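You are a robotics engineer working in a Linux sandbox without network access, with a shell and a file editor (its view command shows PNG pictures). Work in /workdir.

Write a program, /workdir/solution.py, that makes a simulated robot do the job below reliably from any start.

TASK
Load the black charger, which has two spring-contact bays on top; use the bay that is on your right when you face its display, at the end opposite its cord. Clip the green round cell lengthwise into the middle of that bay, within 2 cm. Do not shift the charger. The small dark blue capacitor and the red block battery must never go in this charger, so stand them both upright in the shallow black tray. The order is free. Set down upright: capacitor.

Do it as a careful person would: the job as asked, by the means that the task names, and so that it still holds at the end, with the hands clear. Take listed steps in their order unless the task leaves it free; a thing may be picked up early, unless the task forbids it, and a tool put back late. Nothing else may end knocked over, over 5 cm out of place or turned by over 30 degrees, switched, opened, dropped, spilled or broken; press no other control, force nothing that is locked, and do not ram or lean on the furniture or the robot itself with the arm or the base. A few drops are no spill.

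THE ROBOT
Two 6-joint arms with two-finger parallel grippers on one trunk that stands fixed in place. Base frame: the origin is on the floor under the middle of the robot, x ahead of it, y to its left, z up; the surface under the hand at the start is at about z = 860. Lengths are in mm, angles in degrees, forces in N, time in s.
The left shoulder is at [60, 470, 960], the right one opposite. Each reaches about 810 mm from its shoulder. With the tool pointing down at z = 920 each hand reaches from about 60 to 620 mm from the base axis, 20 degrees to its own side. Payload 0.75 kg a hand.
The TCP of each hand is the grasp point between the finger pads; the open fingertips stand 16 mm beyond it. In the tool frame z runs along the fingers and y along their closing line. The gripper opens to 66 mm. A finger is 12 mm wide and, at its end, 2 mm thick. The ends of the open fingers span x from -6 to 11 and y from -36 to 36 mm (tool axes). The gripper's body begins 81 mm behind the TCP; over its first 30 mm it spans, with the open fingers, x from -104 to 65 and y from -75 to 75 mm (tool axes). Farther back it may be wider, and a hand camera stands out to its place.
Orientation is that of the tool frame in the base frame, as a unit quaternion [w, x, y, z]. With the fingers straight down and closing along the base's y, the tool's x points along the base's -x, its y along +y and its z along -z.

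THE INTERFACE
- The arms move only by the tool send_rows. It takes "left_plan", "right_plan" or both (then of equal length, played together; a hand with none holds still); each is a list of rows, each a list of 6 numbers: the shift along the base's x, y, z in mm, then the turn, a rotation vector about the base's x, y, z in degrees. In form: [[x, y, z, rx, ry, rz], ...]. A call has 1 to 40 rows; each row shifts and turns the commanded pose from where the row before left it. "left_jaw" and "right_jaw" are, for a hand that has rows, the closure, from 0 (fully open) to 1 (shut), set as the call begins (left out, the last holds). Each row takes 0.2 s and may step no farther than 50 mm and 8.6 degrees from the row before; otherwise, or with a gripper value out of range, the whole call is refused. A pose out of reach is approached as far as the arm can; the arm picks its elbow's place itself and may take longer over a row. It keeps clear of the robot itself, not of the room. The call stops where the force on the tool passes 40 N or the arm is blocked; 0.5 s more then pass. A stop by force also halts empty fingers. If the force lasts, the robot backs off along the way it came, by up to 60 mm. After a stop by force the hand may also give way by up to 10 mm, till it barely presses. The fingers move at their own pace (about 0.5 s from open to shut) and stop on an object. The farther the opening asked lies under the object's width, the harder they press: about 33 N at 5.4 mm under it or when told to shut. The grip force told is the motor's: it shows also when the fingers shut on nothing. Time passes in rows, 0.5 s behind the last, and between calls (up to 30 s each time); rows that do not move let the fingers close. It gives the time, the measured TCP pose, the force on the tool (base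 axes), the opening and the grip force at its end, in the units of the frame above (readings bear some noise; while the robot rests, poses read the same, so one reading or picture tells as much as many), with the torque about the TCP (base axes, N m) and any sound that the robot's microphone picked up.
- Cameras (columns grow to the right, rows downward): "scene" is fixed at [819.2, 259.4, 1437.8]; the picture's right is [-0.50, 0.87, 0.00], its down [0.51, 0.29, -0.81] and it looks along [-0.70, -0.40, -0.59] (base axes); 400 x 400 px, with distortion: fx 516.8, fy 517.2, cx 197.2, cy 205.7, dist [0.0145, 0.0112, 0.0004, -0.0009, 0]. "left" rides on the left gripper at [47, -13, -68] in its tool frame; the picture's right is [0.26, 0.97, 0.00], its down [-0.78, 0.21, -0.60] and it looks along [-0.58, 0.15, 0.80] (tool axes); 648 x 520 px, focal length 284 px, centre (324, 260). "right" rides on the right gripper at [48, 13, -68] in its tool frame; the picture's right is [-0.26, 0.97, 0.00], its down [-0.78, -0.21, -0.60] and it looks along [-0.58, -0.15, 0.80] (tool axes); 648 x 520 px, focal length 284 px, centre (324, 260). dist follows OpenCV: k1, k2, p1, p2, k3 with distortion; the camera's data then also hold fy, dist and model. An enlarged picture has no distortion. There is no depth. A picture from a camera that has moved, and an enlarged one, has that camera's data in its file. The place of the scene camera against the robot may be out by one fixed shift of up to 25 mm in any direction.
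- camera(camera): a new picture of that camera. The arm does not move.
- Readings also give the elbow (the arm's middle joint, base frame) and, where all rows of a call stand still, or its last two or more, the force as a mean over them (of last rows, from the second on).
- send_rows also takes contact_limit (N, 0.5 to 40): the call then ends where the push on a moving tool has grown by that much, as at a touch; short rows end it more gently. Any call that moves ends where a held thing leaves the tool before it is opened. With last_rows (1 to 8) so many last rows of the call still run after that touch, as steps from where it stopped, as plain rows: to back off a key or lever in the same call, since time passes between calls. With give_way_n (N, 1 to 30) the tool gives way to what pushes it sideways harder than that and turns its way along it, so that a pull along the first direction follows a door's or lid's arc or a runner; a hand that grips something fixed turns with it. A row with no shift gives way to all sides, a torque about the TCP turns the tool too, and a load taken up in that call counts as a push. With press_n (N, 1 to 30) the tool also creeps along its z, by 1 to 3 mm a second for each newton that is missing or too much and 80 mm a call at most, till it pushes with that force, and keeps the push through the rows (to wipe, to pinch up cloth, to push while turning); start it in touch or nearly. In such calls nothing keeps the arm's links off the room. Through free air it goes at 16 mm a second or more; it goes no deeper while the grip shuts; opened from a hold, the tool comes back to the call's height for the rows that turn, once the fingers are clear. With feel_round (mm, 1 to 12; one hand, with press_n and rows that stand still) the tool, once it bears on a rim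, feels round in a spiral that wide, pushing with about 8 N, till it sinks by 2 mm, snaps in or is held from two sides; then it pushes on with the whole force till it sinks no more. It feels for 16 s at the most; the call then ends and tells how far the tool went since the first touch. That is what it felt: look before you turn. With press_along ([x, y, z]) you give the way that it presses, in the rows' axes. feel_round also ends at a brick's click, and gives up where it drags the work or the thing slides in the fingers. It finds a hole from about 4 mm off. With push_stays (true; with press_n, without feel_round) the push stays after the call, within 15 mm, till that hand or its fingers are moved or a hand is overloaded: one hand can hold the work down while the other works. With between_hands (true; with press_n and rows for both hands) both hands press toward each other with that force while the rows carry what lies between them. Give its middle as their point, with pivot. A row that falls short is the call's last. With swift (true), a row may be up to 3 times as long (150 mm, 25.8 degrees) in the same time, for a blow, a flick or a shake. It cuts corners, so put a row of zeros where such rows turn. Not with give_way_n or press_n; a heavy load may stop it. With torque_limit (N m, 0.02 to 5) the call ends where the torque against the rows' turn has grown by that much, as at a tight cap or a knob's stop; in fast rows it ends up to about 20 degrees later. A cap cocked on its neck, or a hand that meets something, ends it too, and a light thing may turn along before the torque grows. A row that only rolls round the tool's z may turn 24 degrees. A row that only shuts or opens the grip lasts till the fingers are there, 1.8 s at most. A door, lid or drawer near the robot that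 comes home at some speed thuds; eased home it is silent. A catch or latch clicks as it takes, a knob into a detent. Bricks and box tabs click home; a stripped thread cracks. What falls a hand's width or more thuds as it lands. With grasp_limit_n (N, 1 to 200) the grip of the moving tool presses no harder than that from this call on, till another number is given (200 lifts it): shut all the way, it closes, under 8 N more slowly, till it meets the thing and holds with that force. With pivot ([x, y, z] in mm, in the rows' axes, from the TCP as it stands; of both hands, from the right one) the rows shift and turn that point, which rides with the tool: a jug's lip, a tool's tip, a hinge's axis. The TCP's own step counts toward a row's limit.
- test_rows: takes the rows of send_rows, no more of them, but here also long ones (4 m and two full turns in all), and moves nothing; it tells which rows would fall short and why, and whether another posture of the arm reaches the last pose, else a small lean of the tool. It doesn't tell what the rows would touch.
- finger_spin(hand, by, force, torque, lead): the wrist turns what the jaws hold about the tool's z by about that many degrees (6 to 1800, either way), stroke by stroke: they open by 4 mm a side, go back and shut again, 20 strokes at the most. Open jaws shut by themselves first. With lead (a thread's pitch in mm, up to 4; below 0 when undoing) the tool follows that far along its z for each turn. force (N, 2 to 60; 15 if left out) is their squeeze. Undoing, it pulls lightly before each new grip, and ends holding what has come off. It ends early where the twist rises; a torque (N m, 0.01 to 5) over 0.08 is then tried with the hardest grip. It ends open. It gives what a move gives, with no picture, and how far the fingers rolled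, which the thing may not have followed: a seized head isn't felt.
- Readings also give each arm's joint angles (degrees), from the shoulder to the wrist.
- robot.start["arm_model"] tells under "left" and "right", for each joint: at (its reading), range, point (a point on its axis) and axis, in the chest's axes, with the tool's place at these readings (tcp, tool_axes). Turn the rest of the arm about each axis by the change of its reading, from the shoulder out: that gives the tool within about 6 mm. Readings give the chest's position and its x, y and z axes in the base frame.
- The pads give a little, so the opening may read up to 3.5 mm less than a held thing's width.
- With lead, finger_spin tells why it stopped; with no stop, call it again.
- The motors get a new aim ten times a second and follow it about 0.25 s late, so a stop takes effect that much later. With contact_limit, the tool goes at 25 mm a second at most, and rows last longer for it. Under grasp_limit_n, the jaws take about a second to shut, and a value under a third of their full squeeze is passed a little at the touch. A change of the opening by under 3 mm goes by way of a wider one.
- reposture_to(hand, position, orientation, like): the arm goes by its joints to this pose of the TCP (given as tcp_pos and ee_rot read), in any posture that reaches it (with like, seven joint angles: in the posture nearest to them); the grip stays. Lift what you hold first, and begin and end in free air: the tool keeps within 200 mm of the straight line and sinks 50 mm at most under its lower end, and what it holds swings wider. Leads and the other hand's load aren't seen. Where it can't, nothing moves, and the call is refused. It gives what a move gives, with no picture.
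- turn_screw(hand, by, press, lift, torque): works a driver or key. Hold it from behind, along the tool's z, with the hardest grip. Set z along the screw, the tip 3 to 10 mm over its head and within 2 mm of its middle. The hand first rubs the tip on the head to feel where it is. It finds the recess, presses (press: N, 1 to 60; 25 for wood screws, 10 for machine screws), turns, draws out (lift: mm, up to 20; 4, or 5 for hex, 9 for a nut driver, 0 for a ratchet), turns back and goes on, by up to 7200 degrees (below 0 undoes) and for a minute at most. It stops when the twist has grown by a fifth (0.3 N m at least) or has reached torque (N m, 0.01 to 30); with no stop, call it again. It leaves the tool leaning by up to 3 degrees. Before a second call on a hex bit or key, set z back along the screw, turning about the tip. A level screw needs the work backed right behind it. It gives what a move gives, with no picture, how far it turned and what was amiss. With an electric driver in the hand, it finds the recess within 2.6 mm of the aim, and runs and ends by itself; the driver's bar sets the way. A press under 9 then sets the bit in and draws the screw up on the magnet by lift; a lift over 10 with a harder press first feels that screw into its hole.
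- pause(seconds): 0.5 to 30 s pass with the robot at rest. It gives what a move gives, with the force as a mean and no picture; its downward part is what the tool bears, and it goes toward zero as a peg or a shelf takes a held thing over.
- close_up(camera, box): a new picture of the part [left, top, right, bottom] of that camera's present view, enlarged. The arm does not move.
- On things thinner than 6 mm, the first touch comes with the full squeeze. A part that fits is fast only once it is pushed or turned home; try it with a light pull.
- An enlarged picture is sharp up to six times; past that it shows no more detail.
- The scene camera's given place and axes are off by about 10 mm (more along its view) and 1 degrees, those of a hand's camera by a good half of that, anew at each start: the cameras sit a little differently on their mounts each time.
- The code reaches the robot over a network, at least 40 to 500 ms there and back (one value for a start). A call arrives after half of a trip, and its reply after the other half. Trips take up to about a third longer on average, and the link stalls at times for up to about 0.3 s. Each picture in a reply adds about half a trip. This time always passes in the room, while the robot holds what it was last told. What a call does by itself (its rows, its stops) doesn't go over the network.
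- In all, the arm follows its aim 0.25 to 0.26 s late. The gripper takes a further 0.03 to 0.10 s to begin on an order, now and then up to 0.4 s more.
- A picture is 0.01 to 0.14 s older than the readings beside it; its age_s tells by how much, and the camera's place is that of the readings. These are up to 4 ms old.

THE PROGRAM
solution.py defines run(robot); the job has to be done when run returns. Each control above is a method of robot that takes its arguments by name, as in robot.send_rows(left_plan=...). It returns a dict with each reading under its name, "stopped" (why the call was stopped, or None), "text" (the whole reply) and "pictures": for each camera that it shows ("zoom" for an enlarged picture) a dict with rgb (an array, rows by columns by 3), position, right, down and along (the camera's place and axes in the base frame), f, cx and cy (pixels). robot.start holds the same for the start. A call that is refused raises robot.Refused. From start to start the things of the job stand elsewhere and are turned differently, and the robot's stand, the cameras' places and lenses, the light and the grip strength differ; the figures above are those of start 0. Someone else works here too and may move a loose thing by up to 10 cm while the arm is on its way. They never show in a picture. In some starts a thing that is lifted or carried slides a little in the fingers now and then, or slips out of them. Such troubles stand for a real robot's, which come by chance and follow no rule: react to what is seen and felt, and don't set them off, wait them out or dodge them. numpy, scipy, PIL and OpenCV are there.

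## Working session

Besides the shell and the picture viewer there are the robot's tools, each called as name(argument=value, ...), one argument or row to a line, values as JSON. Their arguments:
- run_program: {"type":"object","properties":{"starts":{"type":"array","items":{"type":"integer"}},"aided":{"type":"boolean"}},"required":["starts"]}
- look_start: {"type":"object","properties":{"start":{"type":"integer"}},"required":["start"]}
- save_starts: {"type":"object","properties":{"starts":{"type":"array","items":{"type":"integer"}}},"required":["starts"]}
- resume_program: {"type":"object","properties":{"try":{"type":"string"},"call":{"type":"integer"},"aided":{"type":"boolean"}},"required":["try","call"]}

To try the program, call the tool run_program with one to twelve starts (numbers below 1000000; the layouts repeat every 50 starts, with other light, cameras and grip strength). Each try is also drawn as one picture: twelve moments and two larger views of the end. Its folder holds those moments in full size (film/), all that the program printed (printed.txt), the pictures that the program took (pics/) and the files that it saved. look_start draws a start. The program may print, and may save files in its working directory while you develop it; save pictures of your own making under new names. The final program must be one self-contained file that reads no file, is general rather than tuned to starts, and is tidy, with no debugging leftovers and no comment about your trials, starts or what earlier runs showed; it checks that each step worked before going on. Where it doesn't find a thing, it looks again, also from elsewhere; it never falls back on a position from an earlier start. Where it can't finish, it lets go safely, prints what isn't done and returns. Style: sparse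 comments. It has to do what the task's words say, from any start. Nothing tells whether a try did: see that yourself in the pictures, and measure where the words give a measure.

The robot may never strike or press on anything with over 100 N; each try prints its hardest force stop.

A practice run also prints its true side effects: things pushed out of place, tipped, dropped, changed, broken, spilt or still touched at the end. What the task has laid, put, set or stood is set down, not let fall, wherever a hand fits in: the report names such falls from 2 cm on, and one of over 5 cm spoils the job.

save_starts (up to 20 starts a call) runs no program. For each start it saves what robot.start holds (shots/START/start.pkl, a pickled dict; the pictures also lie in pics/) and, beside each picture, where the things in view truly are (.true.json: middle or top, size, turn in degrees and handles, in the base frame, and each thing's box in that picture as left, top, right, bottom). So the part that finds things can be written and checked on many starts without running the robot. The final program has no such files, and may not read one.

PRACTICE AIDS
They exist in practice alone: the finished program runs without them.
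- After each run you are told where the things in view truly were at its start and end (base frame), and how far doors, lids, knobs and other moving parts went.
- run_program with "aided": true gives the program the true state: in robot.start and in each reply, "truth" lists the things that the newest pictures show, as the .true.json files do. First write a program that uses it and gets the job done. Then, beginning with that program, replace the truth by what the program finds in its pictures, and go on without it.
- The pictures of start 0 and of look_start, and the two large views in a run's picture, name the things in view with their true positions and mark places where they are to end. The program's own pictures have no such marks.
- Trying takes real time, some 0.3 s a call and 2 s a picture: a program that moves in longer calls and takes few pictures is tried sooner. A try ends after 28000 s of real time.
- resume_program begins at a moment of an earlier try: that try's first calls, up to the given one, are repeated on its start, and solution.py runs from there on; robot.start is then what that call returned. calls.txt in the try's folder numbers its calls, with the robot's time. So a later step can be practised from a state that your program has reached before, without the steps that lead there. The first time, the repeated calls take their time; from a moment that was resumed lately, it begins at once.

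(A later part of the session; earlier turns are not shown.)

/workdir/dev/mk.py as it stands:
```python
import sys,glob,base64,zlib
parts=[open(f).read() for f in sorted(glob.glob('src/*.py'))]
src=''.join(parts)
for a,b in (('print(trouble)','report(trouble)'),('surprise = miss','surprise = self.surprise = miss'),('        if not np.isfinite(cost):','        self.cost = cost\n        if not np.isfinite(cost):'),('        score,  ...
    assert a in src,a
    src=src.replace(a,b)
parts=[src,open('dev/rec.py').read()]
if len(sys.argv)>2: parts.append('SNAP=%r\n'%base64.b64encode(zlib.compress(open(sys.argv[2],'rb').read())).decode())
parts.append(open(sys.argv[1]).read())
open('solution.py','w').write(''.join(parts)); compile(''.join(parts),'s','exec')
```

run_program(
  starts=[40,41,42,43,44,45,46,47,48,49],
)

```text
start 40: the program ran to its end; ended at 367 s after 275 calls; force stops 0; side effects: none; picture: runs/040_start40/film.png
truly, at the start (base frame, mm): rechargeable cell middle [332.0, 96.0, 867.0], turned 0.0 degrees; right charger bay top [448.0, 100.0, 896.0], turned 0.0 degrees; capacitor middle [324.0, 149.0, 875.0], turned 126.0 degrees; antistatic tray top [380.0, -150.0, 863.0], turned 0.0 degrees; block battery middle [361.0, 282.0, 884.0], turned 69.0 degrees; cell charger cord middle [451.0, 252.0, 878.0]; cell charger plug middle [440.0, 350.0, 881.0], turned 0.0 degrees; antistatic brush middle [490.0, 270.0, 868.0], turned 0.0 degrees; antistatic tray middle [380.0, -150.0, 871.0], turned 0.0 degrees; left contact spring middle [413.0, 75.0, 903.0], slid to -0.0 (shut 0.0, open 3.0); cell charger middle [430.0, 100.0, 883.0], turned 0.0 degrees; right contact spring middle [448.0, 75.0, 903.0], slid to -0.0 (shut 0.0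, open 3.0); cleaning cloth middle [318.0, 418.0, 861.0]; blue audio board middle [535.0, 332.0, 865.0], turned -98.0 degrees; lab beaker middle [525.0, 490.0, 907.0], turned -90.0 degrees; supply lead plug middle [538.0, 50.0, 863.0], turned -90.0 degrees
truly, at the end (base frame, mm): rechargeable cell middle [448.0, 101.0, 903.0], turned 1.0 degrees; right charger bay top [448.0, 100.0, 896.0], turned 0.0 degrees; capacitor middle [414.0, -149.0, 879.0], turned 121.0 degrees; antistatic tray top [380.0, -150.0, 863.0], turned 0.0 degrees; block battery middle [350.0, -150.0, 888.0], turned 91.0 degrees; cleaning cloth middle [318.0, 418.0, 861.0]; cell charger plug middle [440.0, 350.0, 881.0], turned 0.0 degrees; cell charger cord middle [451.0, 252.0, 878.0]; antistatic tray middle [380.0, -150.0, 871.0], turned 0.0 degrees; antistatic brush middle [490.0, 270.0, 868.0], turned 0.0 degrees; lab beaker middle [525.0, 490.0, 907.0], turned -90.0 degrees; blue audio board middle [535.0, 332.0, 865.0], turned -98.0 degrees; four-port controller board middle [576.0, -274.0, 882.0], turned -90.0 degrees; cell charger middle [430.0, 100.0, 883.0], turned 0.0 degrees; card loader board middle [590.0, -413.0, 882.0], turned -88.0 degrees; left contact spring middle [413.0, 75.0, 903.0], slid to -0.0 (shut 0.0, open 3.0)
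truly, parts that move: left contact spring slides from 0 (shut) to 3 (open) mm: -0 at the start, -0 to -0 on the way, -0 at the end; right contact spring slides from 0 (shut) to 3 (open) mm: -0 at the start, -0 to 1.2 on the way, 1.2 at the end; voltage dial turns from 0 (shut) to 240 (open) degrees: 0 at the start, 0 to 0 on the way, 0 at the end; disc hub turns from 0 (shut) to 360 (open) degrees: -0 at the start, -0 to -0 on the way, -0 at the end; fan push switch slides from 0 (shut) to 3 (open) mm: -0 at the start, -0 to -0 on the way, -0 at the end; ultrasonic bath power switch turns from -12 (shut) to 12 (open) degrees: -12 at the start, -12 to -12 on the way, -12 at the end; reset lever turns from 0 (shut) to 22 (open) degrees: -0 at the start, -0 to -0 on the way, -0 at the end; fan rotor turns from 0 (shut) to 360 (open) degrees: 0 at the start, 0 to 0 on the way, 0 at the end
Done: the battery in the tray
Done: the capacitor in the tray
Done: the cell in the charger

start 41: the program ran to its end; ended at 296 s after 231 calls; force stops 0; side effects: none; picture: runs/040_start41/film.png
truly, at the start (base frame, mm): rechargeable cell middle [312.0, -33.0, 867.0], turned 0.0 degrees; right charger bay top [448.0, 0.0, 896.0], turned 0.0 degrees; capacitor middle [259.0, 82.0, 875.0], turned -143.0 degrees; antistatic tray top [380.0, -250.0, 863.0], turned 0.0 degrees; block battery middle [371.0, 213.0, 884.0], turned -88.0 degrees; cell charger middle [430.0, 0.0, 883.0], turned 0.0 degrees; cell charger cord middle [451.0, 152.0, 878.0]; antistatic tray middle [380.0, -250.0, 871.0], turned 0.0 degrees; cell charger plug middle [440.0, 250.0, 881.0], turned 0.0 degrees; antistatic brush middle [490.0, 170.0, 868.0], turned 0.0 degrees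; cleaning cloth middle [318.0, 318.0, 861.0]; supply lead plug middle [538.0, -50.0, 863.0], turned -90.0 degrees; blue audio board middle [535.0, 232.0, 865.0], turned -98.0 degrees; supply lead middle [616.0, 49.0, 863.0]; four-port controller board middle [576.0, -374.0, 882.0], turned -90.0 degrees; fan push switch middle [630.0, -341.0, 903.0], slid to -0.0 (shut 0.0, open 3.0)
truly, at the end (base frame, mm): rechargeable cell middle [446.0, 1.0, 903.0], turned 0.0 degrees; right charger bay top [448.0, 0.0, 896.0], turned 0.0 degrees; capacitor middle [413.0, -248.0, 879.0], turned -157.0 degrees; antistatic tray top [380.0, -250.0, 863.0], turned 0.0 degrees; block battery middle [348.0, -249.0, 888.0], turned -91.0 degrees; cleaning cloth middle [318.0, 318.0, 861.0]; antistatic tray middle [380.0, -250.0, 871.0], turned 0.0 degrees; cell charger plug middle [440.0, 250.0, 881.0], turned 0.0 degrees; cell charger cord middle [451.0, 152.0, 878.0]; four-port controller board middle [576.0, -374.0, 882.0], turned -90.0 degrees; antistatic brush middle [490.0, 170.0, 868.0], turned 0.0 degrees; blue audio board middle [535.0, 232.0, 865.0], turned -98.0 degrees; card loader board middle [590.0, -513.0, 882.0], turned -88.0 degrees; fan push switch middle [630.0, -341.0, 903.0], slid to -0.0 (shut 0.0, open 3.0); disc hub middle [620.0, -503.0, 919.0], turned to -0.0 degrees (shut 0.0, open 360.0); left contact spring middle [413.0, -25.0, 903.0], slid to -0.0 (shut 0.0, open 3.0)
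truly, parts that move: fan push switch slides from 0 (shut) to 3 (open) mm: -0 at the start, -0 to -0 on the way, -0 at the end; ultrasonic bath power switch turns from -12 (shut) to 12 (open) degrees: -12 at the start, -12 to -12 on the way, -12 at the end; disc hub turns from 0 (shut) to 360 (open) degrees: -0 at the start, -0 to -0 on the way, -0 at the end; left contact spring slides from 0 (shut) to 3 (open) mm: -0 at the start, -0 to -0 on the way, -0 at the end; right contact spring slides from 0 (shut) to 3 (open) mm: -0 at the start, -0 to 1.1 on the way, 1.1 at the end; reset lever turns from 0 (shut) to 22 (open) degrees: -0 at the start, -0 to -0 on the way, -0 at the end; voltage dial turns from 0 (shut) to 240 (open) degrees: 0 at the start, 0 to 0 on the way, 0 at the end
Done: the battery in the tray
Done: the capacitor in the tray
Done: the cell in the charger

start 42: the program ran to its end; ended at 272 s after 235 calls; force stops 0; side effects: none; picture: runs/040_start42/film.png
truly, at the start (base frame, mm): rechargeable cell middle [338.0, -3.0, 867.0], turned 0.0 degrees; right charger bay top [448.0, 50.0, 896.0], turned 0.0 degrees; capacitor middle [270.0, 138.0, 875.0], turned 162.0 degrees; antistatic tray top [380.0, -200.0, 863.0], turned 0.0 degrees; block battery middle [324.0, 251.0, 884.0], turned -73.0 degrees; left contact spring middle [413.0, 25.0, 903.0], slid to -0.0 (shut 0.0, open 3.0); cell charger cord middle [451.0, 202.0, 878.0]; cell charger middle [430.0, 50.0, 883.0], turned 0.0 degrees; antistatic tray middle [380.0, -200.0, 871.0], turned 0.0 degrees; cell charger plug middle [440.0, 300.0, 881.0], turned 0.0 degrees; antistatic brush middle [490.0, 220.0, 868.0], turned 0.0 degrees; cleaning cloth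 middle [318.0, 368.0, 861.0]; blue audio board middle [535.0, 282.0, 865.0], turned -98.0 degrees; supply lead plug middle [538.0, 0.0, 863.0], turned -90.0 degrees; supply lead middle [616.0, 99.0, 863.0]; lab beaker middle [525.0, 440.0, 907.0], turned -90.0 degrees
truly, at the end (base frame, mm): rechargeable cell middle [447.0, 52.0, 903.0], turned 1.0 degrees; right charger bay top [448.0, 51.0, 896.0], turned 0.0 degrees; capacitor middle [412.0, -201.0, 879.0], turned -178.0 degrees; antistatic tray top [380.0, -200.0, 863.0], turned 0.0 degrees; block battery middle [348.0, -199.0, 888.0], turned -76.0 degrees; cleaning cloth middle [318.0, 368.0, 861.0]; cell charger plug middle [440.0, 300.0, 881.0], turned 0.0 degrees; antistatic tray middle [380.0, -200.0, 871.0], turned 0.0 degrees; lab beaker middle [525.0, 440.0, 907.0], turned -90.0 degrees; cell charger cord middle [451.0, 203.0, 878.0]; antistatic brush middle [490.0, 220.0, 868.0], turned 0.0 degrees; blue audio board middle [535.0, 282.0, 865.0], turned -98.0 degrees; four-port controller board middle [576.0, -324.0, 882.0], turned -90.0 degrees; card loader board middle [590.0, -463.0, 882.0], turned -88.0 degrees; disc hub middle [620.0, -453.0, 919.0], turned to -0.0 degrees (shut 0.0, open 360.0); cell charger middle [430.0, 51.0, 883.0], turned 0.0 degrees
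truly, parts that move: left contact spring slides from 0 (shut) to 3 (open) mm: -0 at the start, -0 to -0 on the way, -0 at the end; ultrasonic bath power switch turns from -12 (shut) to 12 (open) degrees: -12 at the start, -12 to -12 on the way, -12 at the end; fan push switch slides from 0 (shut) to 3 (open) mm: -0 at the start, -0 to -0 on the way, -0 at the end; voltage dial turns from 0 (shut) to 240 (open) degrees: 0 at the start, 0 to 0 on the way, 0 at the end; right contact spring slides from 0 (shut) to 3 (open) mm: -0 at the start, -0 to 1.2 on the way, 1.1 at the end; disc hub turns from 0 (shut) to 360 (open) degrees: -0 at the start, -0 to -0 on the way, -0 at the end; reset lever turns from 0 (shut) to 22 (open) degrees: -0 at the start, -0 to -0 on the way, -0 at the end; fan rotor turns from 0 (shut) to 360 (open) degrees: 0 at the start, 0 to 0 on the way, 0 at the end
Done: the battery in the tray
Done: the capacitor in the tray
Done: the cell in the charger

start 43: the program ran to its end; ended at 326 s after 258 calls; force stops 0; side effects: none; picture: runs/040_start43/film.png
truly, at the start (base frame, mm): rechargeable cell middle [424.0, -56.0, 867.0], turned 0.0 degrees; right charger bay top [448.0, 50.0, 896.0], turned 0.0 degrees; capacitor middle [328.0, 166.0, 875.0], turned 84.0 degrees; antistatic tray top [380.0, -200.0, 863.0], turned 0.0 degrees; block battery middle [347.0, 246.0, 884.0], turned -41.0 degrees; cell charger middle [430.0, 50.0, 883.0], turned 0.0 degrees; cell charger cord middle [451.0, 202.0, 878.0]; antistatic tray middle [380.0, -200.0, 871.0], turned 0.0 degrees; cell charger plug middle [440.0, 300.0, 881.0], turned 0.0 degrees; antistatic brush middle [490.0, 220.0, 868.0], turned 0.0 degrees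; cleaning cloth middle [318.0, 368.0, 861.0]; supply lead plug middle [538.0, 0.0, 863.0], turned -90.0 degrees; blue audio board middle [535.0, 282.0, 865.0], turned -98.0 degrees; supply lead middle [616.0, 99.0, 863.0]; four-port controller board middle [576.0, -324.0, 882.0], turned -90.0 degrees; lab beaker middle [525.0, 440.0, 907.0], turned -90.0 degrees
truly, at the end (base frame, mm): rechargeable cell middle [446.0, 51.0, 903.0], turned 0.0 degrees; right charger bay top [448.0, 51.0, 896.0], turned 0.0 degrees; capacitor middle [427.0, -201.0, 879.0], turned 86.0 degrees; antistatic tray top [380.0, -200.0, 863.0], turned 0.0 degrees; block battery middle [350.0, -201.0, 888.0], turned -1.0 degrees; cleaning cloth middle [318.0, 368.0, 861.0]; cell charger plug middle [440.0, 300.0, 881.0], turned 0.0 degrees; antistatic tray middle [380.0, -200.0, 871.0], turned 0.0 degrees; cell charger cord middle [451.0, 202.0, 878.0]; lab beaker middle [525.0, 440.0, 907.0], turned -90.0 degrees; antistatic brush middle [490.0, 220.0, 868.0], turned 0.0 degrees; blue audio board middle [535.0, 282.0, 865.0], turned -98.0 degrees; four-port controller board middle [576.0, -324.0, 882.0], turned -90.0 degrees; card loader board middle [590.0, -463.0, 882.0], turned -88.0 degrees; disc hub middle [620.0, -453.0, 919.0], turned to -0.0 degrees (shut 0.0, open 360.0); cell charger middle [430.0, 51.0, 883.0], turned 0.0 degrees
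truly, parts that move: fan push switch slides from 0 (shut) to 3 (open) mm: -0 at the start, -0 to -0 on the way, -0 at the end; ultrasonic bath power switch turns from -12 (shut) to 12 (open) degrees: -12 at the start, -12 to -12 on the way, -12 at the end; voltage dial turns from 0 (shut) to 240 (open) degrees: 0 at the start, 0 to 0 on the way, 0 at the end; left contact spring slides from 0 (shut) to 3 (open) mm: -0 at the start, -0 to -0 on the way, -0 at the end; right contact spring slides from 0 (shut) to 3 (open) mm: -0 at the start, -0 to 1.2 on the way, 1.1 at the end; disc hub turns from 0 (shut) to 360 (open) degrees: -0 at the start, -0 to -0 on the way, -0 at the end; bath start button slides from 0 (shut) to 2 (open) mm: -0 at the start, -0 to -0 on the way, -0 at the end; reset lever turns from 0 (shut) to 22 (open) degrees: -0 at the start, -0 to -0 on the way, -0 at the end
Done: the battery in the tray
Done: the capacitor in the tray
Done: the cell in the charger

start 44: the program ran to its end; ended at 249 s after 253 calls; force stops 0; side effects: none; picture: runs/040_start44/film.png
truly, at the start (base frame, mm): rechargeable cell middle [356.0, 25.0, 867.0], turned 0.0 degrees; right charger bay top [448.0, 50.0, 896.0], turned 0.0 degrees; capacitor middle [252.0, 89.0, 875.0], turned 172.0 degrees; antistatic tray top [380.0, -200.0, 863.0], turned 0.0 degrees; block battery middle [435.0, 353.0, 884.0], turned 146.0 degrees; cell charger cord middle [451.0, 202.0, 878.0]; cell charger plug middle [440.0, 300.0, 881.0], turned 0.0 degrees; antistatic brush middle [490.0, 220.0, 868.0], turned 0.0 degrees; left contact spring middle [413.0, 25.0, 903.0], slid to -0.0 (shut 0.0, open 3.0); cell charger middle [430.0, 50.0,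 883.0], turned 0.0 degrees; cleaning cloth middle [318.0, 368.0, 861.0]; blue audio board middle [535.0, 282.0, 865.0], turned -98.0 degrees; antistatic tray middle [380.0, -200.0, 871.0], turned 0.0 degrees; lab beaker middle [525.0, 440.0, 907.0], turned -90.0 degrees; supply lead plug middle [538.0, 0.0, 863.0], turned -90.0 degrees; supply lead middle [616.0, 99.0, 863.0]
truly, at the end (base frame, mm): rechargeable cell middle [446.0, 50.0, 903.0], turned 0.0 degrees; right charger bay top [447.0, 50.0, 896.0], turned 0.0 degrees; capacitor middle [409.0, -198.0, 879.0], turned 70.0 degrees; antistatic tray top [380.0, -200.0, 863.0], turned 0.0 degrees; block battery middle [347.0, -199.0, 888.0], turned 179.0 degrees; cleaning cloth middle [318.0, 368.0, 861.0]; cell charger plug middle [440.0, 300.0, 881.0], turned 0.0 degrees; antistatic tray middle [380.0, -200.0, 871.0], turned 0.0 degrees; cell charger cord middle [451.0, 202.0, 878.0]; lab beaker middle [525.0, 440.0, 907.0], turned -90.0 degrees; antistatic brush middle [490.0, 220.0, 868.0], turned 0.0 degrees; blue audio board middle [535.0, 282.0, 865.0], turned -98.0 degrees; four-port controller board middle [576.0, -324.0, 882.0], turned -90.0 degrees; card loader board middle [590.0, -463.0, 882.0], turned -88.0 degrees; ultrasonic bath power switch middle [617.0, 374.0, 891.0], turned to -12.0 degrees (shut -12.0, open 12.0); disc hub middle [620.0, -453.0, 919.0], turned to -0.0 degrees (shut 0.0, open 360.0)
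truly, parts that move: left contact spring slides from 0 (shut) to 3 (open) mm: -0 at the start, -0 to -0 on the way, -0 at the end; ultrasonic bath power switch turns from -12 (shut) to 12 (open) degrees: -12 at the start, -12 to -12 on the way, -12 at the end; right contact spring slides from 0 (shut) to 3 (open) mm: -0 at the start, -0 to 1.2 on the way, 1.1 at the end; disc hub turns from 0 (shut) to 360 (open) degrees: -0 at the start, -0 to -0 on the way, -0 at the end; fan push switch slides from 0 (shut) to 3 (open) mm: -0 at the start, -0 to -0 on the way, -0 at the end; bath start button slides from 0 (shut) to 2 (open) mm: -0 at the start, -0 to -0 on the way, -0 at the end; bath lid turns from 0 (shut) to 105 (open) degrees: -0 at the start, -0 to -0 on the way, -0 at the end; reset lever turns from 0 (shut) to 22 (open) degrees: -0 at the start, -0 to -0 on the way, -0 at the end
Done: the battery in the tray
Done: the capacitor in the tray
Done: the cell in the charger

start 45: the program ran to its end; ended at 259 s after 278 calls; force stops 0; side effects: none; picture: runs/040_start45/film.png
truly, at the start (base frame, mm): rechargeable cell middle [278.0, -95.0, 867.0], turned 0.0 degrees; right charger bay top [448.0, 0.0, 896.0], turned 0.0 degrees; capacitor middle [344.0, 114.0, 875.0], turned -149.0 degrees; antistatic tray top [380.0, -250.0, 863.0], turned 0.0 degrees; block battery middle [357.0, 186.0, 884.0], turned -145.0 degrees; antistatic tray middle [380.0, -250.0, 871.0], turned 0.0 degrees; left contact spring middle [413.0, -25.0, 903.0], slid to -0.0 (shut 0.0, open 3.0); cell charger middle [430.0, 0.0, 883.0], turned 0.0 degrees; right contact spring middle [448.0, -25.0, 903.0], slid to -0.0 (shut 0.0, open 3.0);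 cell charger cord middle [451.0, 152.0, 878.0]; cell charger plug middle [440.0, 250.0, 881.0], turned 0.0 degrees; antistatic brush middle [490.0, 170.0, 868.0], turned 0.0 degrees; cleaning cloth middle [318.0, 318.0, 861.0]; supply lead plug middle [538.0, -50.0, 863.0], turned -90.0 degrees; four-port controller board middle [576.0, -374.0, 882.0], turned -90.0 degrees; fan push switch middle [630.0, -341.0, 903.0], slid to -0.0 (shut 0.0, open 3.0)
truly, at the end (base frame, mm): rechargeable cell middle [448.0, 2.0, 903.0], turned 1.0 degrees; right charger bay top [449.0, 1.0, 896.0], turned 1.0 degrees; capacitor middle [412.0, -250.0, 879.0], turned -148.0 degrees; antistatic tray top [380.0, -250.0, 863.0], turned 0.0 degrees; block battery middle [350.0, -250.0, 888.0], turned -90.0 degrees; cleaning cloth middle [318.0, 318.0, 861.0]; antistatic tray middle [380.0, -250.0, 871.0], turned 0.0 degrees; cell charger plug middle [440.0, 251.0, 881.0], turned 0.0 degrees; lab beaker middle [525.0, 390.0, 907.0], turned -90.0 degrees; cell charger cord middle [451.0, 153.0, 878.0]; four-port controller board middle [576.0, -374.0, 882.0], turned -90.0 degrees; antistatic brush middle [490.0, 171.0, 868.0], turned -1.0 degrees; blue audio board middle [535.0, 232.0, 865.0], turned -98.0 degrees; card loader board middle [590.0, -513.0, 882.0], turned -88.0 degrees; fan push switch middle [630.0, -341.0, 903.0], slid to -0.0 (shut 0.0, open 3.0); disc hub middle [620.0, -503.0, 919.0], turned to -0.0 degrees (shut 0.0, open 360.0)
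truly, parts that move: left contact spring slides from 0 (shut) to 3 (open) mm: -0 at the start, -0 to -0 on the way, -0 at the end; right contact spring slides from 0 (shut) to 3 (open) mm: -0 at the start, -0 to 1.1 on the way, 1.1 at the end; fan push switch slides from 0 (shut) to 3 (open) mm: -0 at the start, -0 to -0 on the way, -0 at the end; ultrasonic bath power switch turns from -12 (shut) to 12 (open) degrees: -12 at the start, -12 to -12 on the way, -12 at the end; disc hub turns from 0 (shut) to 360 (open) degrees: -0 at the start, -0 to -0 on the way, -0 at the end; fan rotor turns from 0 (shut) to 360 (open) degrees: 0 at the start, 0 to 0 on the way, 0 at the end; bath start button slides from 0 (shut) to 2 (open) mm: -0 at the start, -0 to -0 on the way, -0 at the end; reset lever turns from 0 (shut) to 22 (open) degrees: -0 at the start, -0 to -0 on the way, -0 at the end
Done: the battery in the tray
Done: the capacitor in the tray
Done: the cell in the charger

start 46: the program ran to its end; ended at 382 s after 359 calls; force stops 0; side effects: none; picture: runs/040_start46/film.png
truly, at the start (base frame, mm): rechargeable cell middle [337.0, -1.0, 867.0], turned 0.0 degrees; right charger bay top [498.0, 50.0, 896.0], turned 0.0 degrees; capacitor middle [476.0, 138.0, 875.0], turned -61.0 degrees; antistatic tray top [430.0, -200.0, 863.0], turned 0.0 degrees; block battery middle [331.0, 210.0, 884.0], turned -82.0 degrees; antistatic tray middle [430.0, -200.0, 871.0], turned 0.0 degrees; left contact spring middle [463.0, 25.0, 903.0], slid to -0.0 (shut 0.0, open 3.0); cell charger middle [480.0, 50.0, 883.0], turned 0.0 degrees; right contact spring middle [498.0, 25.0, 903.0], slid to -0.0 (shut 0.0, open 3.0); cell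 charger cord middle [505.0, 203.0, 877.0]; cell charger plug middle [490.0, 300.0, 881.0], turned 0.0 degrees; antistatic brush middle [540.0, 220.0, 868.0], turned 0.0 degrees; cleaning cloth middle [368.0, 368.0, 861.0]; supply lead plug middle [588.0, 0.0, 863.0], turned -90.0 degrees; blue audio board middle [585.0, 282.0, 865.0], turned -98.0 degrees; four-port controller board middle [626.0, -324.0, 882.0], turned -90.0 degrees
truly, at the end (base frame, mm): rechargeable cell middle [489.0, 53.0, 903.0], turned 0.0 degrees; right charger bay top [490.0, 52.0, 896.0], turned 0.0 degrees; capacitor middle [463.0, -200.0, 879.0], turned -54.0 degrees; antistatic tray top [430.0, -200.0, 863.0], turned 0.0 degrees; block battery middle [400.0, -200.0, 888.0], turned 91.0 degrees; cleaning cloth middle [368.0, 368.0, 861.0]; cell charger plug middle [490.0, 300.0, 881.0], turned -1.0 degrees; antistatic tray middle [430.0, -200.0, 871.0], turned 0.0 degrees; cell charger cord middle [501.0, 204.0, 877.0]; antistatic brush middle [540.0, 221.0, 868.0], turned -1.0 degrees; four-port controller board middle [626.0, -324.0, 882.0], turned -90.0 degrees; card loader board middle [640.0, -463.0, 882.0], turned -88.0 degrees; cell charger middle [473.0, 52.0, 883.0], turned 0.0 degrees; left contact spring middle [455.0, 27.0, 903.0], slid to -0.0 (shut 0.0, open 3.0); disc hub middle [670.0, -453.0, 919.0], turned to -0.0 degrees (shut 0.0, open 360.0)
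truly, parts that move: left contact spring slides from 0 (shut) to 3 (open) mm: -0 at the start, -0 to -0 on the way, -0 at the end; right contact spring slides from 0 (shut) to 3 (open) mm: -0 at the start, -0 to 1.2 on the way, 1.2 at the end; ultrasonic bath power switch turns from -12 (shut) to 12 (open) degrees: -12 at the start, -12 to -12 on the way, -12 at the end; disc hub turns from 0 (shut) to 360 (open) degrees: -0 at the start, -0 to -0 on the way, -0 at the end; output button slides from 0 (shut) to 2 (open) mm: -0 at the start, -0 to -0 on the way, -0 at the end; fan push switch slides from 0 (shut) to 3 (open) mm: -0 at the start, -0 to -0 on the way, -0 at the end; voltage dial turns from 0 (shut) to 240 (open) degrees: 0 at the start, 0 to 0 on the way, 0 at the end; reset lever turns from 0 (shut) to 22 (open) degrees: -0 at the start, -0 to -0 on the way, -0 at the end
Done: the battery in the tray
Done: the capacitor in the tray
Done: the cell in the charger

start 47: the program ran to its end; ended at 253 s after 233 calls; force stops 0; side effects: none; picture: runs/040_start47/film.png
truly, at the start (base frame, mm): rechargeable cell middle [273.0, -55.0, 867.0], turned 0.0 degrees; right charger bay top [448.0, 50.0, 896.0], turned 0.0 degrees; capacitor middle [342.0, 63.0, 875.0], turned -31.0 degrees; antistatic tray top [380.0, -200.0, 863.0], turned 0.0 degrees; block battery middle [347.0, 245.0, 884.0], turned -42.0 degrees; antistatic tray middle [380.0, -200.0, 871.0], turned 0.0 degrees; left contact spring middle [413.0, 25.0, 903.0], slid to -0.0 (shut 0.0, open 3.0); cell charger middle [430.0, 50.0, 883.0], turned 0.0 degrees; right contact spring middle [448.0, 25.0, 903.0], slid to -0.0 (shut 0.0, open 3.0); cell charger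 cord middle [451.0, 202.0, 878.0]; cell charger plug middle [440.0, 300.0, 881.0], turned 0.0 degrees; antistatic brush middle [490.0, 220.0, 868.0], turned 0.0 degrees; cleaning cloth middle [318.0, 368.0, 861.0]; supply lead plug middle [538.0, 0.0, 863.0], turned -90.0 degrees; four-port controller board middle [576.0, -324.0, 882.0], turned -90.0 degrees; blue audio board middle [535.0, 282.0, 865.0], turned -98.0 degrees
truly, at the end (base frame, mm): rechargeable cell middle [446.0, 52.0, 903.0], turned 1.0 degrees; right charger bay top [448.0, 51.0, 896.0], turned 1.0 degrees; capacitor middle [412.0, -199.0, 879.0], turned -25.0 degrees; antistatic tray top [380.0, -200.0, 863.0], turned 0.0 degrees; block battery middle [348.0, -199.0, 888.0], turned -1.0 degrees; cleaning cloth middle [318.0, 368.0, 861.0]; cell charger plug middle [440.0, 300.0, 881.0], turned 0.0 degrees; antistatic tray middle [380.0, -200.0, 871.0], turned 0.0 degrees; cell charger cord middle [451.0, 203.0, 878.0]; antistatic brush middle [490.0, 220.0, 868.0], turned 0.0 degrees; four-port controller board middle [576.0, -324.0, 882.0], turned -90.0 degrees; card loader board middle [590.0, -463.0, 882.0], turned -88.0 degrees; disc hub middle [620.0, -453.0, 919.0], turned to -0.0 degrees (shut 0.0, open 360.0); cell charger middle [430.0, 51.0, 883.0], turned 1.0 degrees; left contact spring middle [413.0, 25.0, 903.0], slid to -0.0 (shut 0.0, open 3.0); fan push switch middle [630.0, -291.0, 903.0], slid to -0.0 (shut 0.0, open 3.0)
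truly, parts that move: left contact spring slides from 0 (shut) to 3 (open) mm: -0 at the start, -0 to -0 on the way, -0 at the end; right contact spring slides from 0 (shut) to 3 (open) mm: -0 at the start, -0 to 1.2 on the way, 1.2 at the end; ultrasonic bath power switch turns from -12 (shut) to 12 (open) degrees: -12 at the start, -12 to -12 on the way, -12 at the end; fan push switch slides from 0 (shut) to 3 (open) mm: -0 at the start, -0 to -0 on the way, -0 at the end; disc hub turns from 0 (shut) to 360 (open) degrees: -0 at the start, -0 to -0 on the way, -0 at the end; reset lever turns from 0 (shut) to 22 (open) degrees: -0 at the start, -0 to -0 on the way, -0 at the end; voltage dial turns from 0 (shut) to 240 (open) degrees: 0 at the start, 0 to 0 on the way, 0 at the end
Done: the battery in the tray
Done: the capacitor in the tray
Done: the cell in the charger

start 48: the program ran to its end; ended at 277 s after 258 calls; force stops 0; side effects: none; picture: runs/040_start48/film.png
truly, at the start (base frame, mm): rechargeable cell middle [412.0, -101.0, 867.0], turned 0.0 degrees; right charger bay top [498.0, 0.0, 896.0], turned 0.0 degrees; capacitor middle [420.0, 95.0, 875.0], turned -130.0 degrees; antistatic tray top [430.0, -250.0, 863.0], turned 0.0 degrees; block battery middle [404.0, 213.0, 884.0], turned -37.0 degrees; antistatic tray middle [430.0, -250.0, 871.0], turned 0.0 degrees; cell charger middle [480.0, 0.0, 883.0], turned 0.0 degrees; cell charger cord middle [501.0, 152.0, 878.0]; cell charger plug middle [490.0, 250.0, 881.0], turned 0.0 degrees; cleaning cloth middle [368.0, 318.0, 861.0]; antistatic brush middle [540.0, 170.0, 868.0], turned 0.0 degrees; supply lead plug middle [588.0, -50.0, 863.0], turned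 -90.0 degrees; blue audio board middle [585.0, 232.0, 865.0], turned -98.0 degrees; four-port controller board middle [626.0, -374.0, 882.0], turned -90.0 degrees; fan push switch middle [680.0, -341.0, 903.0], slid to -0.0 (shut 0.0, open 3.0); supply lead middle [666.0, 49.0, 863.0]
truly, at the end (base frame, mm): rechargeable cell middle [499.0, 1.0, 903.0], turned 1.0 degrees; right charger bay top [498.0, 0.0, 896.0], turned 0.0 degrees; capacitor middle [475.0, -249.0, 879.0], turned 19.0 degrees; antistatic tray top [430.0, -250.0, 863.0], turned 0.0 degrees; block battery middle [400.0, -247.0, 888.0], turned 0.0 degrees; cleaning cloth middle [368.0, 318.0, 861.0]; antistatic tray middle [430.0, -250.0, 871.0], turned 0.0 degrees; cell charger plug middle [490.0, 250.0, 881.0], turned 0.0 degrees; cell charger cord middle [501.0, 152.0, 878.0]; antistatic brush middle [540.0, 170.0, 868.0], turned 0.0 degrees; four-port controller board middle [626.0, -374.0, 882.0], turned -90.0 degrees; left contact spring middle [463.0, -25.0, 903.0], slid to -0.0 (shut 0.0, open 3.0); card loader board middle [640.0, -513.0, 882.0], turned -88.0 degrees
truly, parts that move: fan push switch slides from 0 (shut) to 3 (open) mm: -0 at the start, -0 to -0 on the way, -0 at the end; bath start button slides from 0 (shut) to 2 (open) mm: -0 at the start, -0 to -0 on the way, -0 at the end; ultrasonic bath power switch turns from -12 (shut) to 12 (open) degrees: -12 at the start, -12 to -12 on the way, -12 at the end; voltage dial turns from 0 (shut) to 240 (open) degrees: 0 at the start, 0 to 0 on the way, 0 at the end; left contact spring slides from 0 (shut) to 3 (open) mm: -0 at the start, -0 to -0 on the way, -0 at the end; right contact spring slides from 0 (shut) to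 3 (open) mm: -0 at the start, -0 to 1.2 on the way, 1.2 at the end; reset lever turns from 0 (shut) to 22 (open) degrees: -0 at the start, -0 to -0 on the way, -0 at the end; disc hub turns from 0 (shut) to 360 (open) degrees: -0 at the start, -0 to -0 on the way, -0 at the end
Done: the battery in the tray
Done: the capacitor in the tray
Done: the cell in the charger

start 49: the program ran to its end; ended at 235 s after 238 calls; force stops 0; side effects: none; picture: runs/040_start49/film.png
truly, at the start (base frame, mm): rechargeable cell middle [298.0, -146.0, 867.0], turned 0.0 degrees; right charger bay top [448.0, 0.0, 896.0], turned 0.0 degrees; capacitor middle [342.0, 50.0, 875.0], turned 170.0 degrees; antistatic tray top [380.0, -250.0, 863.0], turned 0.0 degrees; block battery middle [405.0, 150.0, 884.0], turned -54.0 degrees; antistatic tray middle [380.0, -250.0, 871.0], turned 0.0 degrees; left contact spring middle [413.0, -25.0, 903.0], slid to -0.0 (shut 0.0, open 3.0); cell charger middle [430.0, 0.0, 883.0], turned 0.0 degrees; right contact spring middle [448.0, -25.0, 903.0], slid to -0.0 (shut 0.0, open 3.0); cell charger cord middle [451.0, 152.0, 878.0]; cell charger plug middle [440.0, 250.0, 881.0], turned 0.0 degrees; antistatic brush middle [490.0, 170.0, 868.0], turned 0.0 degrees; cleaning cloth middle [318.0, 318.0, 861.0]; four-port controller board middle [576.0, -374.0, 882.0], turned -90.0 degrees; supply lead plug middle [538.0, -50.0, 863.0], turned -90.0 degrees; fan push switch middle [630.0, -341.0, 903.0], slid to -0.0 (shut 0.0, open 3.0)
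truly, at the end (base frame, mm): rechargeable cell middle [447.0, 1.0, 903.0], turned 0.0 degrees; right charger bay top [448.0, 0.0, 896.0], turned 0.0 degrees; capacitor middle [427.0, -248.0, 879.0], turned 144.0 degrees; antistatic tray top [381.0, -250.0, 863.0], turned 0.0 degrees; block battery middle [350.0, -250.0, 888.0], turned -2.0 degrees; cleaning cloth middle [318.0, 318.0, 861.0]; antistatic tray middle [381.0, -250.0, 871.0], turned 0.0 degrees; cell charger plug middle [440.0, 250.0, 881.0], turned 0.0 degrees; cell charger cord middle [451.0, 152.0, 878.0]; antistatic brush middle [490.0, 170.0, 868.0], turned 0.0 degrees; blue audio board middle [535.0, 232.0, 865.0], turned -98.0 degrees; four-port controller board middle [576.0, -374.0, 882.0], turned -90.0 degrees; card loader board middle [590.0, -513.0, 882.0], turned -88.0 degrees; fan push switch middle [630.0, -341.0, 903.0], slid to -0.0 (shut 0.0, open 3.0); disc hub middle [620.0, -503.0, 919.0], turned to -0.0 degrees (shut 0.0, open 360.0); left contact spring middle [413.0, -25.0, 903.0], slid to -0.0 (shut 0.0, open 3.0)
truly, parts that move: left contact spring slides from 0 (shut) to 3 (open) mm: -0 at the start, -0 to -0 on the way, -0 at the end; right contact spring slides from 0 (shut) to 3 (open) mm: -0 at the start, -0 to 1.2 on the way, 1.2 at the end; fan push switch slides from 0 (shut) to 3 (open) mm: -0 at the start, -0 to -0 on the way, -0 at the end; bath start button slides from 0 (shut) to 2 (open) mm: -0 at the start, -0 to -0 on the way, -0 at the end; ultrasonic bath power switch turns from -12 (shut) to 12 (open) degrees: -12 at the start, -12 to -12 on the way, -12 at the end; disc hub turns from 0 (shut) to 360 (open) degrees: -0 at the start, -0 to -0 on the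 way, -0 at the end; reset lever turns from 0 (shut) to 22 (open) degrees: -0 at the start, -0 to -0 on the way, -0 at the end; fan rotor turns from 0 (shut) to 360 (open) degrees: 0 at the start, 0 to 0 on the way, 0 at the end
Done: the battery in the tray
Done: the capacitor in the tray
Done: the cell in the charger
```

View /workdir/runs/040_start46/film.png

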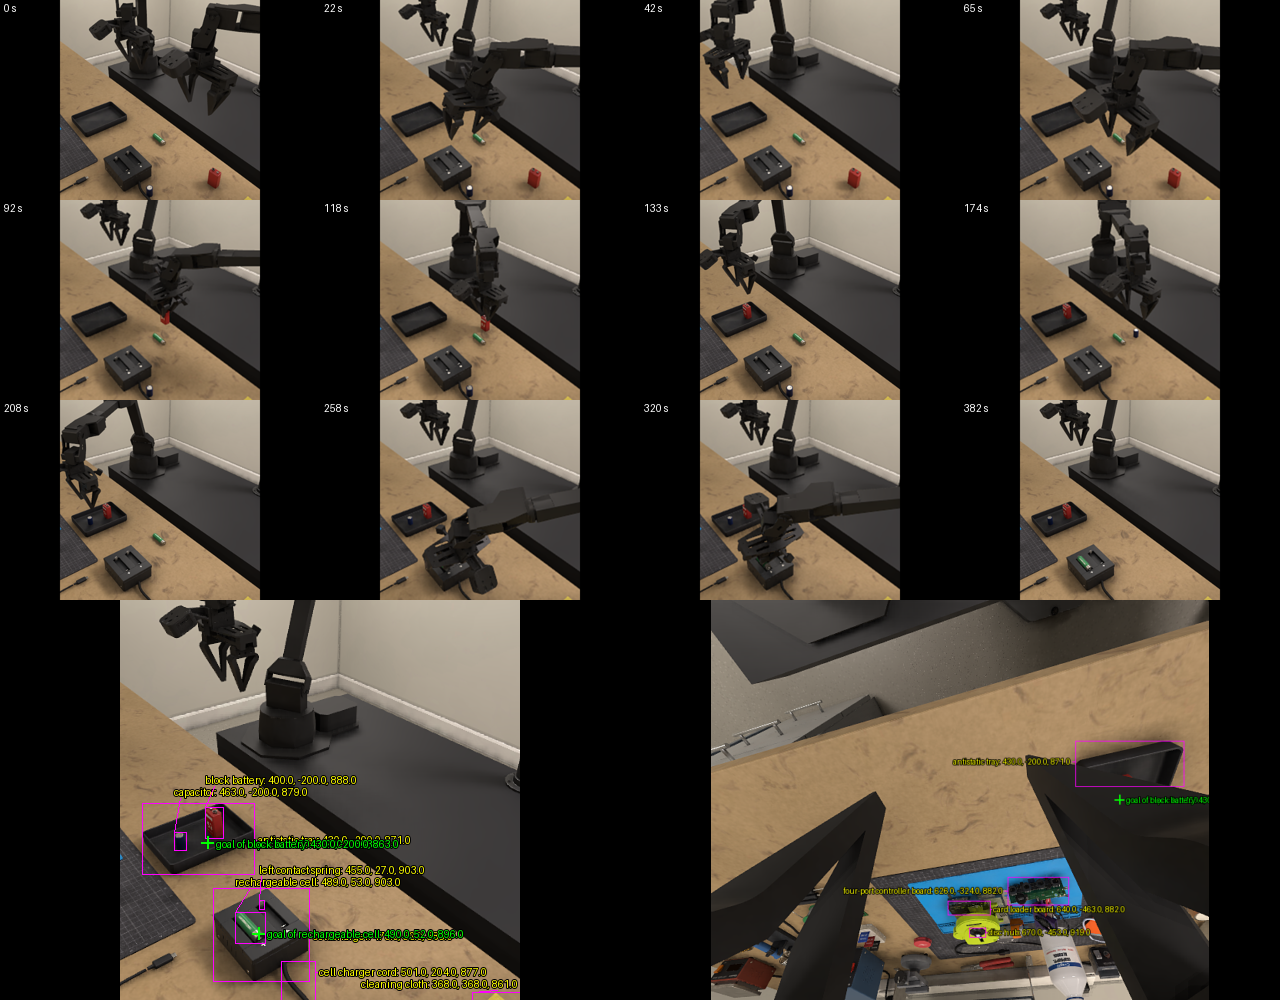

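```bash
cd /workdir && python3 dev/mk.py dev/none.py; ls runs/040_start46; ls runs/040_start46/pics | wc -l
```

```text
calls.txt
film
film.png
pics
printed.txt
solution.py
414
```

run_program(
  starts=[46,146],
  aided=true,
)

```text
start 46: the program ran to its end; ended at 365 s after 350 calls; force stops 0; side effects: none; picture: runs/041_start46/film.png
truly, at the start (base frame, mm): rechargeable cell middle [337.0, -1.0, 867.0], turned 0.0 degrees; right charger bay top [498.0, 50.0, 896.0], turned 0.0 degrees; capacitor middle [476.0, 138.0, 875.0], turned -61.0 degrees; antistatic tray top [430.0, -200.0, 863.0], turned 0.0 degrees; block battery middle [331.0, 210.0, 884.0], turned -82.0 degrees; antistatic tray middle [430.0, -200.0, 871.0], turned 0.0 degrees; left contact spring middle [463.0, 25.0, 903.0], slid to -0.0 (shut 0.0, open 3.0); cell charger middle [480.0, 50.0, 883.0], turned 0.0 degrees; right contact spring middle [498.0, 25.0, 903.0], slid to -0.0 (shut 0.0, open 3.0); cell charger cord middle [505.0, 203.0, 877.0]; cell charger plug middle [490.0, 300.0, 881.0], turned 0.0 degrees; antistatic brush middle [540.0, 220.0, 868.0], turned 0.0 degrees; cleaning cloth middle [368.0, 368.0, 861.0]; supply lead plug middle [588.0, 0.0, 863.0], turned -90.0 degrees; blue audio board middle [585.0, 282.0, 865.0], turned -98.0 degrees; four-port controller board middle [626.0, -324.0, 882.0], turned -90.0 degrees
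truly, at the end (base frame, mm): rechargeable cell middle [497.0, 52.0, 903.0], turned 1.0 degrees; right charger bay top [496.0, 51.0, 896.0], turned 1.0 degrees; capacitor middle [462.0, -199.0, 879.0], turned -58.0 degrees; antistatic tray top [430.0, -200.0, 863.0], turned 0.0 degrees; block battery middle [400.0, -200.0, 888.0], turned -90.0 degrees; cleaning cloth middle [368.0, 368.0, 861.0]; cell charger plug middle [490.0, 300.0, 881.0], turned 0.0 degrees; antistatic tray middle [430.0, -200.0, 871.0], turned 0.0 degrees; cell charger cord middle [504.0, 204.0, 877.0]; antistatic brush middle [540.0, 221.0, 868.0], turned 0.0 degrees; four-port controller board middle [626.0, -324.0, 882.0], turned -90.0 degrees; card loader board middle [640.0, -463.0, 882.0], turned -88.0 degrees; cell charger middle [479.0, 51.0, 883.0], turned 1.0 degrees; left contact spring middle [462.0, 25.0, 903.0], slid to -0.0 (shut 0.0, open 3.0); disc hub middle [670.0, -453.0, 919.0], turned to -0.0 degrees (shut 0.0, open 360.0)
truly, parts that move: left contact spring slides from 0 (shut) to 3 (open) mm: -0 at the start, -0 to -0 on the way, -0 at the end; right contact spring slides from 0 (shut) to 3 (open) mm: -0 at the start, -0 to 1.2 on the way, 1.1 at the end; ultrasonic bath power switch turns from -12 (shut) to 12 (open) degrees: -12 at the start, -12 to -12 on the way, -12 at the end; disc hub turns from 0 (shut) to 360 (open) degrees: -0 at the start, -0 to -0 on the way, -0 at the end; output button slides from 0 (shut) to 2 (open) mm: -0 at the start, -0 to -0 on the way, -0 at the end; fan push switch slides from 0 (shut) to 3 (open) mm: -0 at the start, -0 to -0 on the way, -0 at the end; voltage dial turns from 0 (shut) to 240 (open) degrees: 0 at the start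, 0 to 0 on the way, 0 at the end; reset lever turns from 0 (shut) to 22 (open) degrees: -0 at the start, -0 to -0 on the way, -0 at the end
TROUBLE 75 the left hand was stopped: stopped in row 8 (left hand): the held thing left the tool; the commanded pose is n
Done: the battery in the tray
Done: the capacitor in the tray
Done: the cell in the charger

start 146: the program ran to its end; ended at 392 s after 276 calls; force stops 0; side effects: none; picture: runs/041_start146/film.png
truly, at the start (base frame, mm): rechargeable cell middle [337.0, -1.0, 867.0], turned 0.0 degrees; right charger bay top [498.0, 50.0, 896.0], turned 0.0 degrees; capacitor middle [476.0, 138.0, 875.0], turned -61.0 degrees; antistatic tray top [430.0, -200.0, 863.0], turned 0.0 degrees; block battery middle [331.0, 210.0, 884.0], turned -82.0 degrees; antistatic tray middle [430.0, -200.0, 871.0], turned 0.0 degrees; left contact spring middle [463.0, 25.0, 903.0], slid to -0.0 (shut 0.0, open 3.0); cell charger middle [480.0, 50.0, 883.0], turned 0.0 degrees; cell charger cord middle [505.0, 203.0, 877.0]; right contact spring middle [498.0, 25.0, 903.0], slid to -0.0 (shut 0.0, open 3.0); cell charger plug middle [490.0, 300.0, 881.0], turned 0.0 degrees; cleaning cloth middle [368.0, 368.0, 861.0]; antistatic brush middle [540.0, 220.0, 868.0], turned 0.0 degrees; supply lead plug middle [588.0, 0.0, 863.0], turned -90.0 degrees; blue audio board middle [585.0, 282.0, 865.0], turned -98.0 degrees; four-port controller board middle [626.0, -324.0, 882.0], turned -90.0 degrees
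truly, at the end (base frame, mm): rechargeable cell middle [497.0, 52.0, 903.0], turned 1.0 degrees; right charger bay top [497.0, 52.0, 896.0], turned 1.0 degrees; capacitor middle [462.0, -197.0, 879.0], turned -62.0 degrees; antistatic tray top [432.0, -199.0, 863.0], turned 0.0 degrees; block battery middle [400.0, -199.0, 888.0], turned -89.0 degrees; cell charger plug middle [490.0, 301.0, 881.0], turned 0.0 degrees; antistatic tray middle [432.0, -199.0, 871.0], turned 0.0 degrees; cell charger cord middle [504.0, 204.0, 877.0]; antistatic brush middle [540.0, 221.0, 868.0], turned -1.0 degrees; blue audio board middle [585.0, 282.0, 865.0], turned -98.0 degrees; four-port controller board middle [626.0, -324.0, 882.0], turned -90.0 degrees; card loader board middle [640.0, -463.0, 882.0], turned -88.0 degrees; cell charger middle [479.0, 51.0, 883.0], turned 1.0 degrees; left contact spring middle [462.0, 26.0, 903.0], slid to -0.0 (shut 0.0, open 3.0); disc hub middle [670.0, -453.0, 919.0], turned to -0.0 degrees (shut 0.0, open 360.0)
truly, parts that move: left contact spring slides from 0 (shut) to 3 (open) mm: -0 at the start, -0 to -0 on the way, -0 at the end; right contact spring slides from 0 (shut) to 3 (open) mm: -0 at the start, -0 to 1.2 on the way, 1.2 at the end; ultrasonic bath power switch turns from -12 (shut) to 12 (open) degrees: -12 at the start, -12 to -12 on the way, -12 at the end; disc hub turns from 0 (shut) to 360 (open) degrees: -0 at the start, -0 to -0 on the way, -0 at the end; fan push switch slides from 0 (shut) to 3 (open) mm: -0 at the start, -0 to -0 on the way, -0 at the end; reset lever turns from 0 (shut) to 22 (open) degrees: -0 at the start, -0 to -0 on the way, -0 at the end; fan rotor turns from 0 (shut) to 360 (open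) degrees: 0 at the start, 0 to 0 on the way, 0 at the end; voltage dial turns from 0 (shut) to 240 (open) degrees: 0 at the start, 0 to 0 on the way, 0 at the end
Done: the battery in the tray
Done: the capacitor in the tray
Done: the cell in the charger
```

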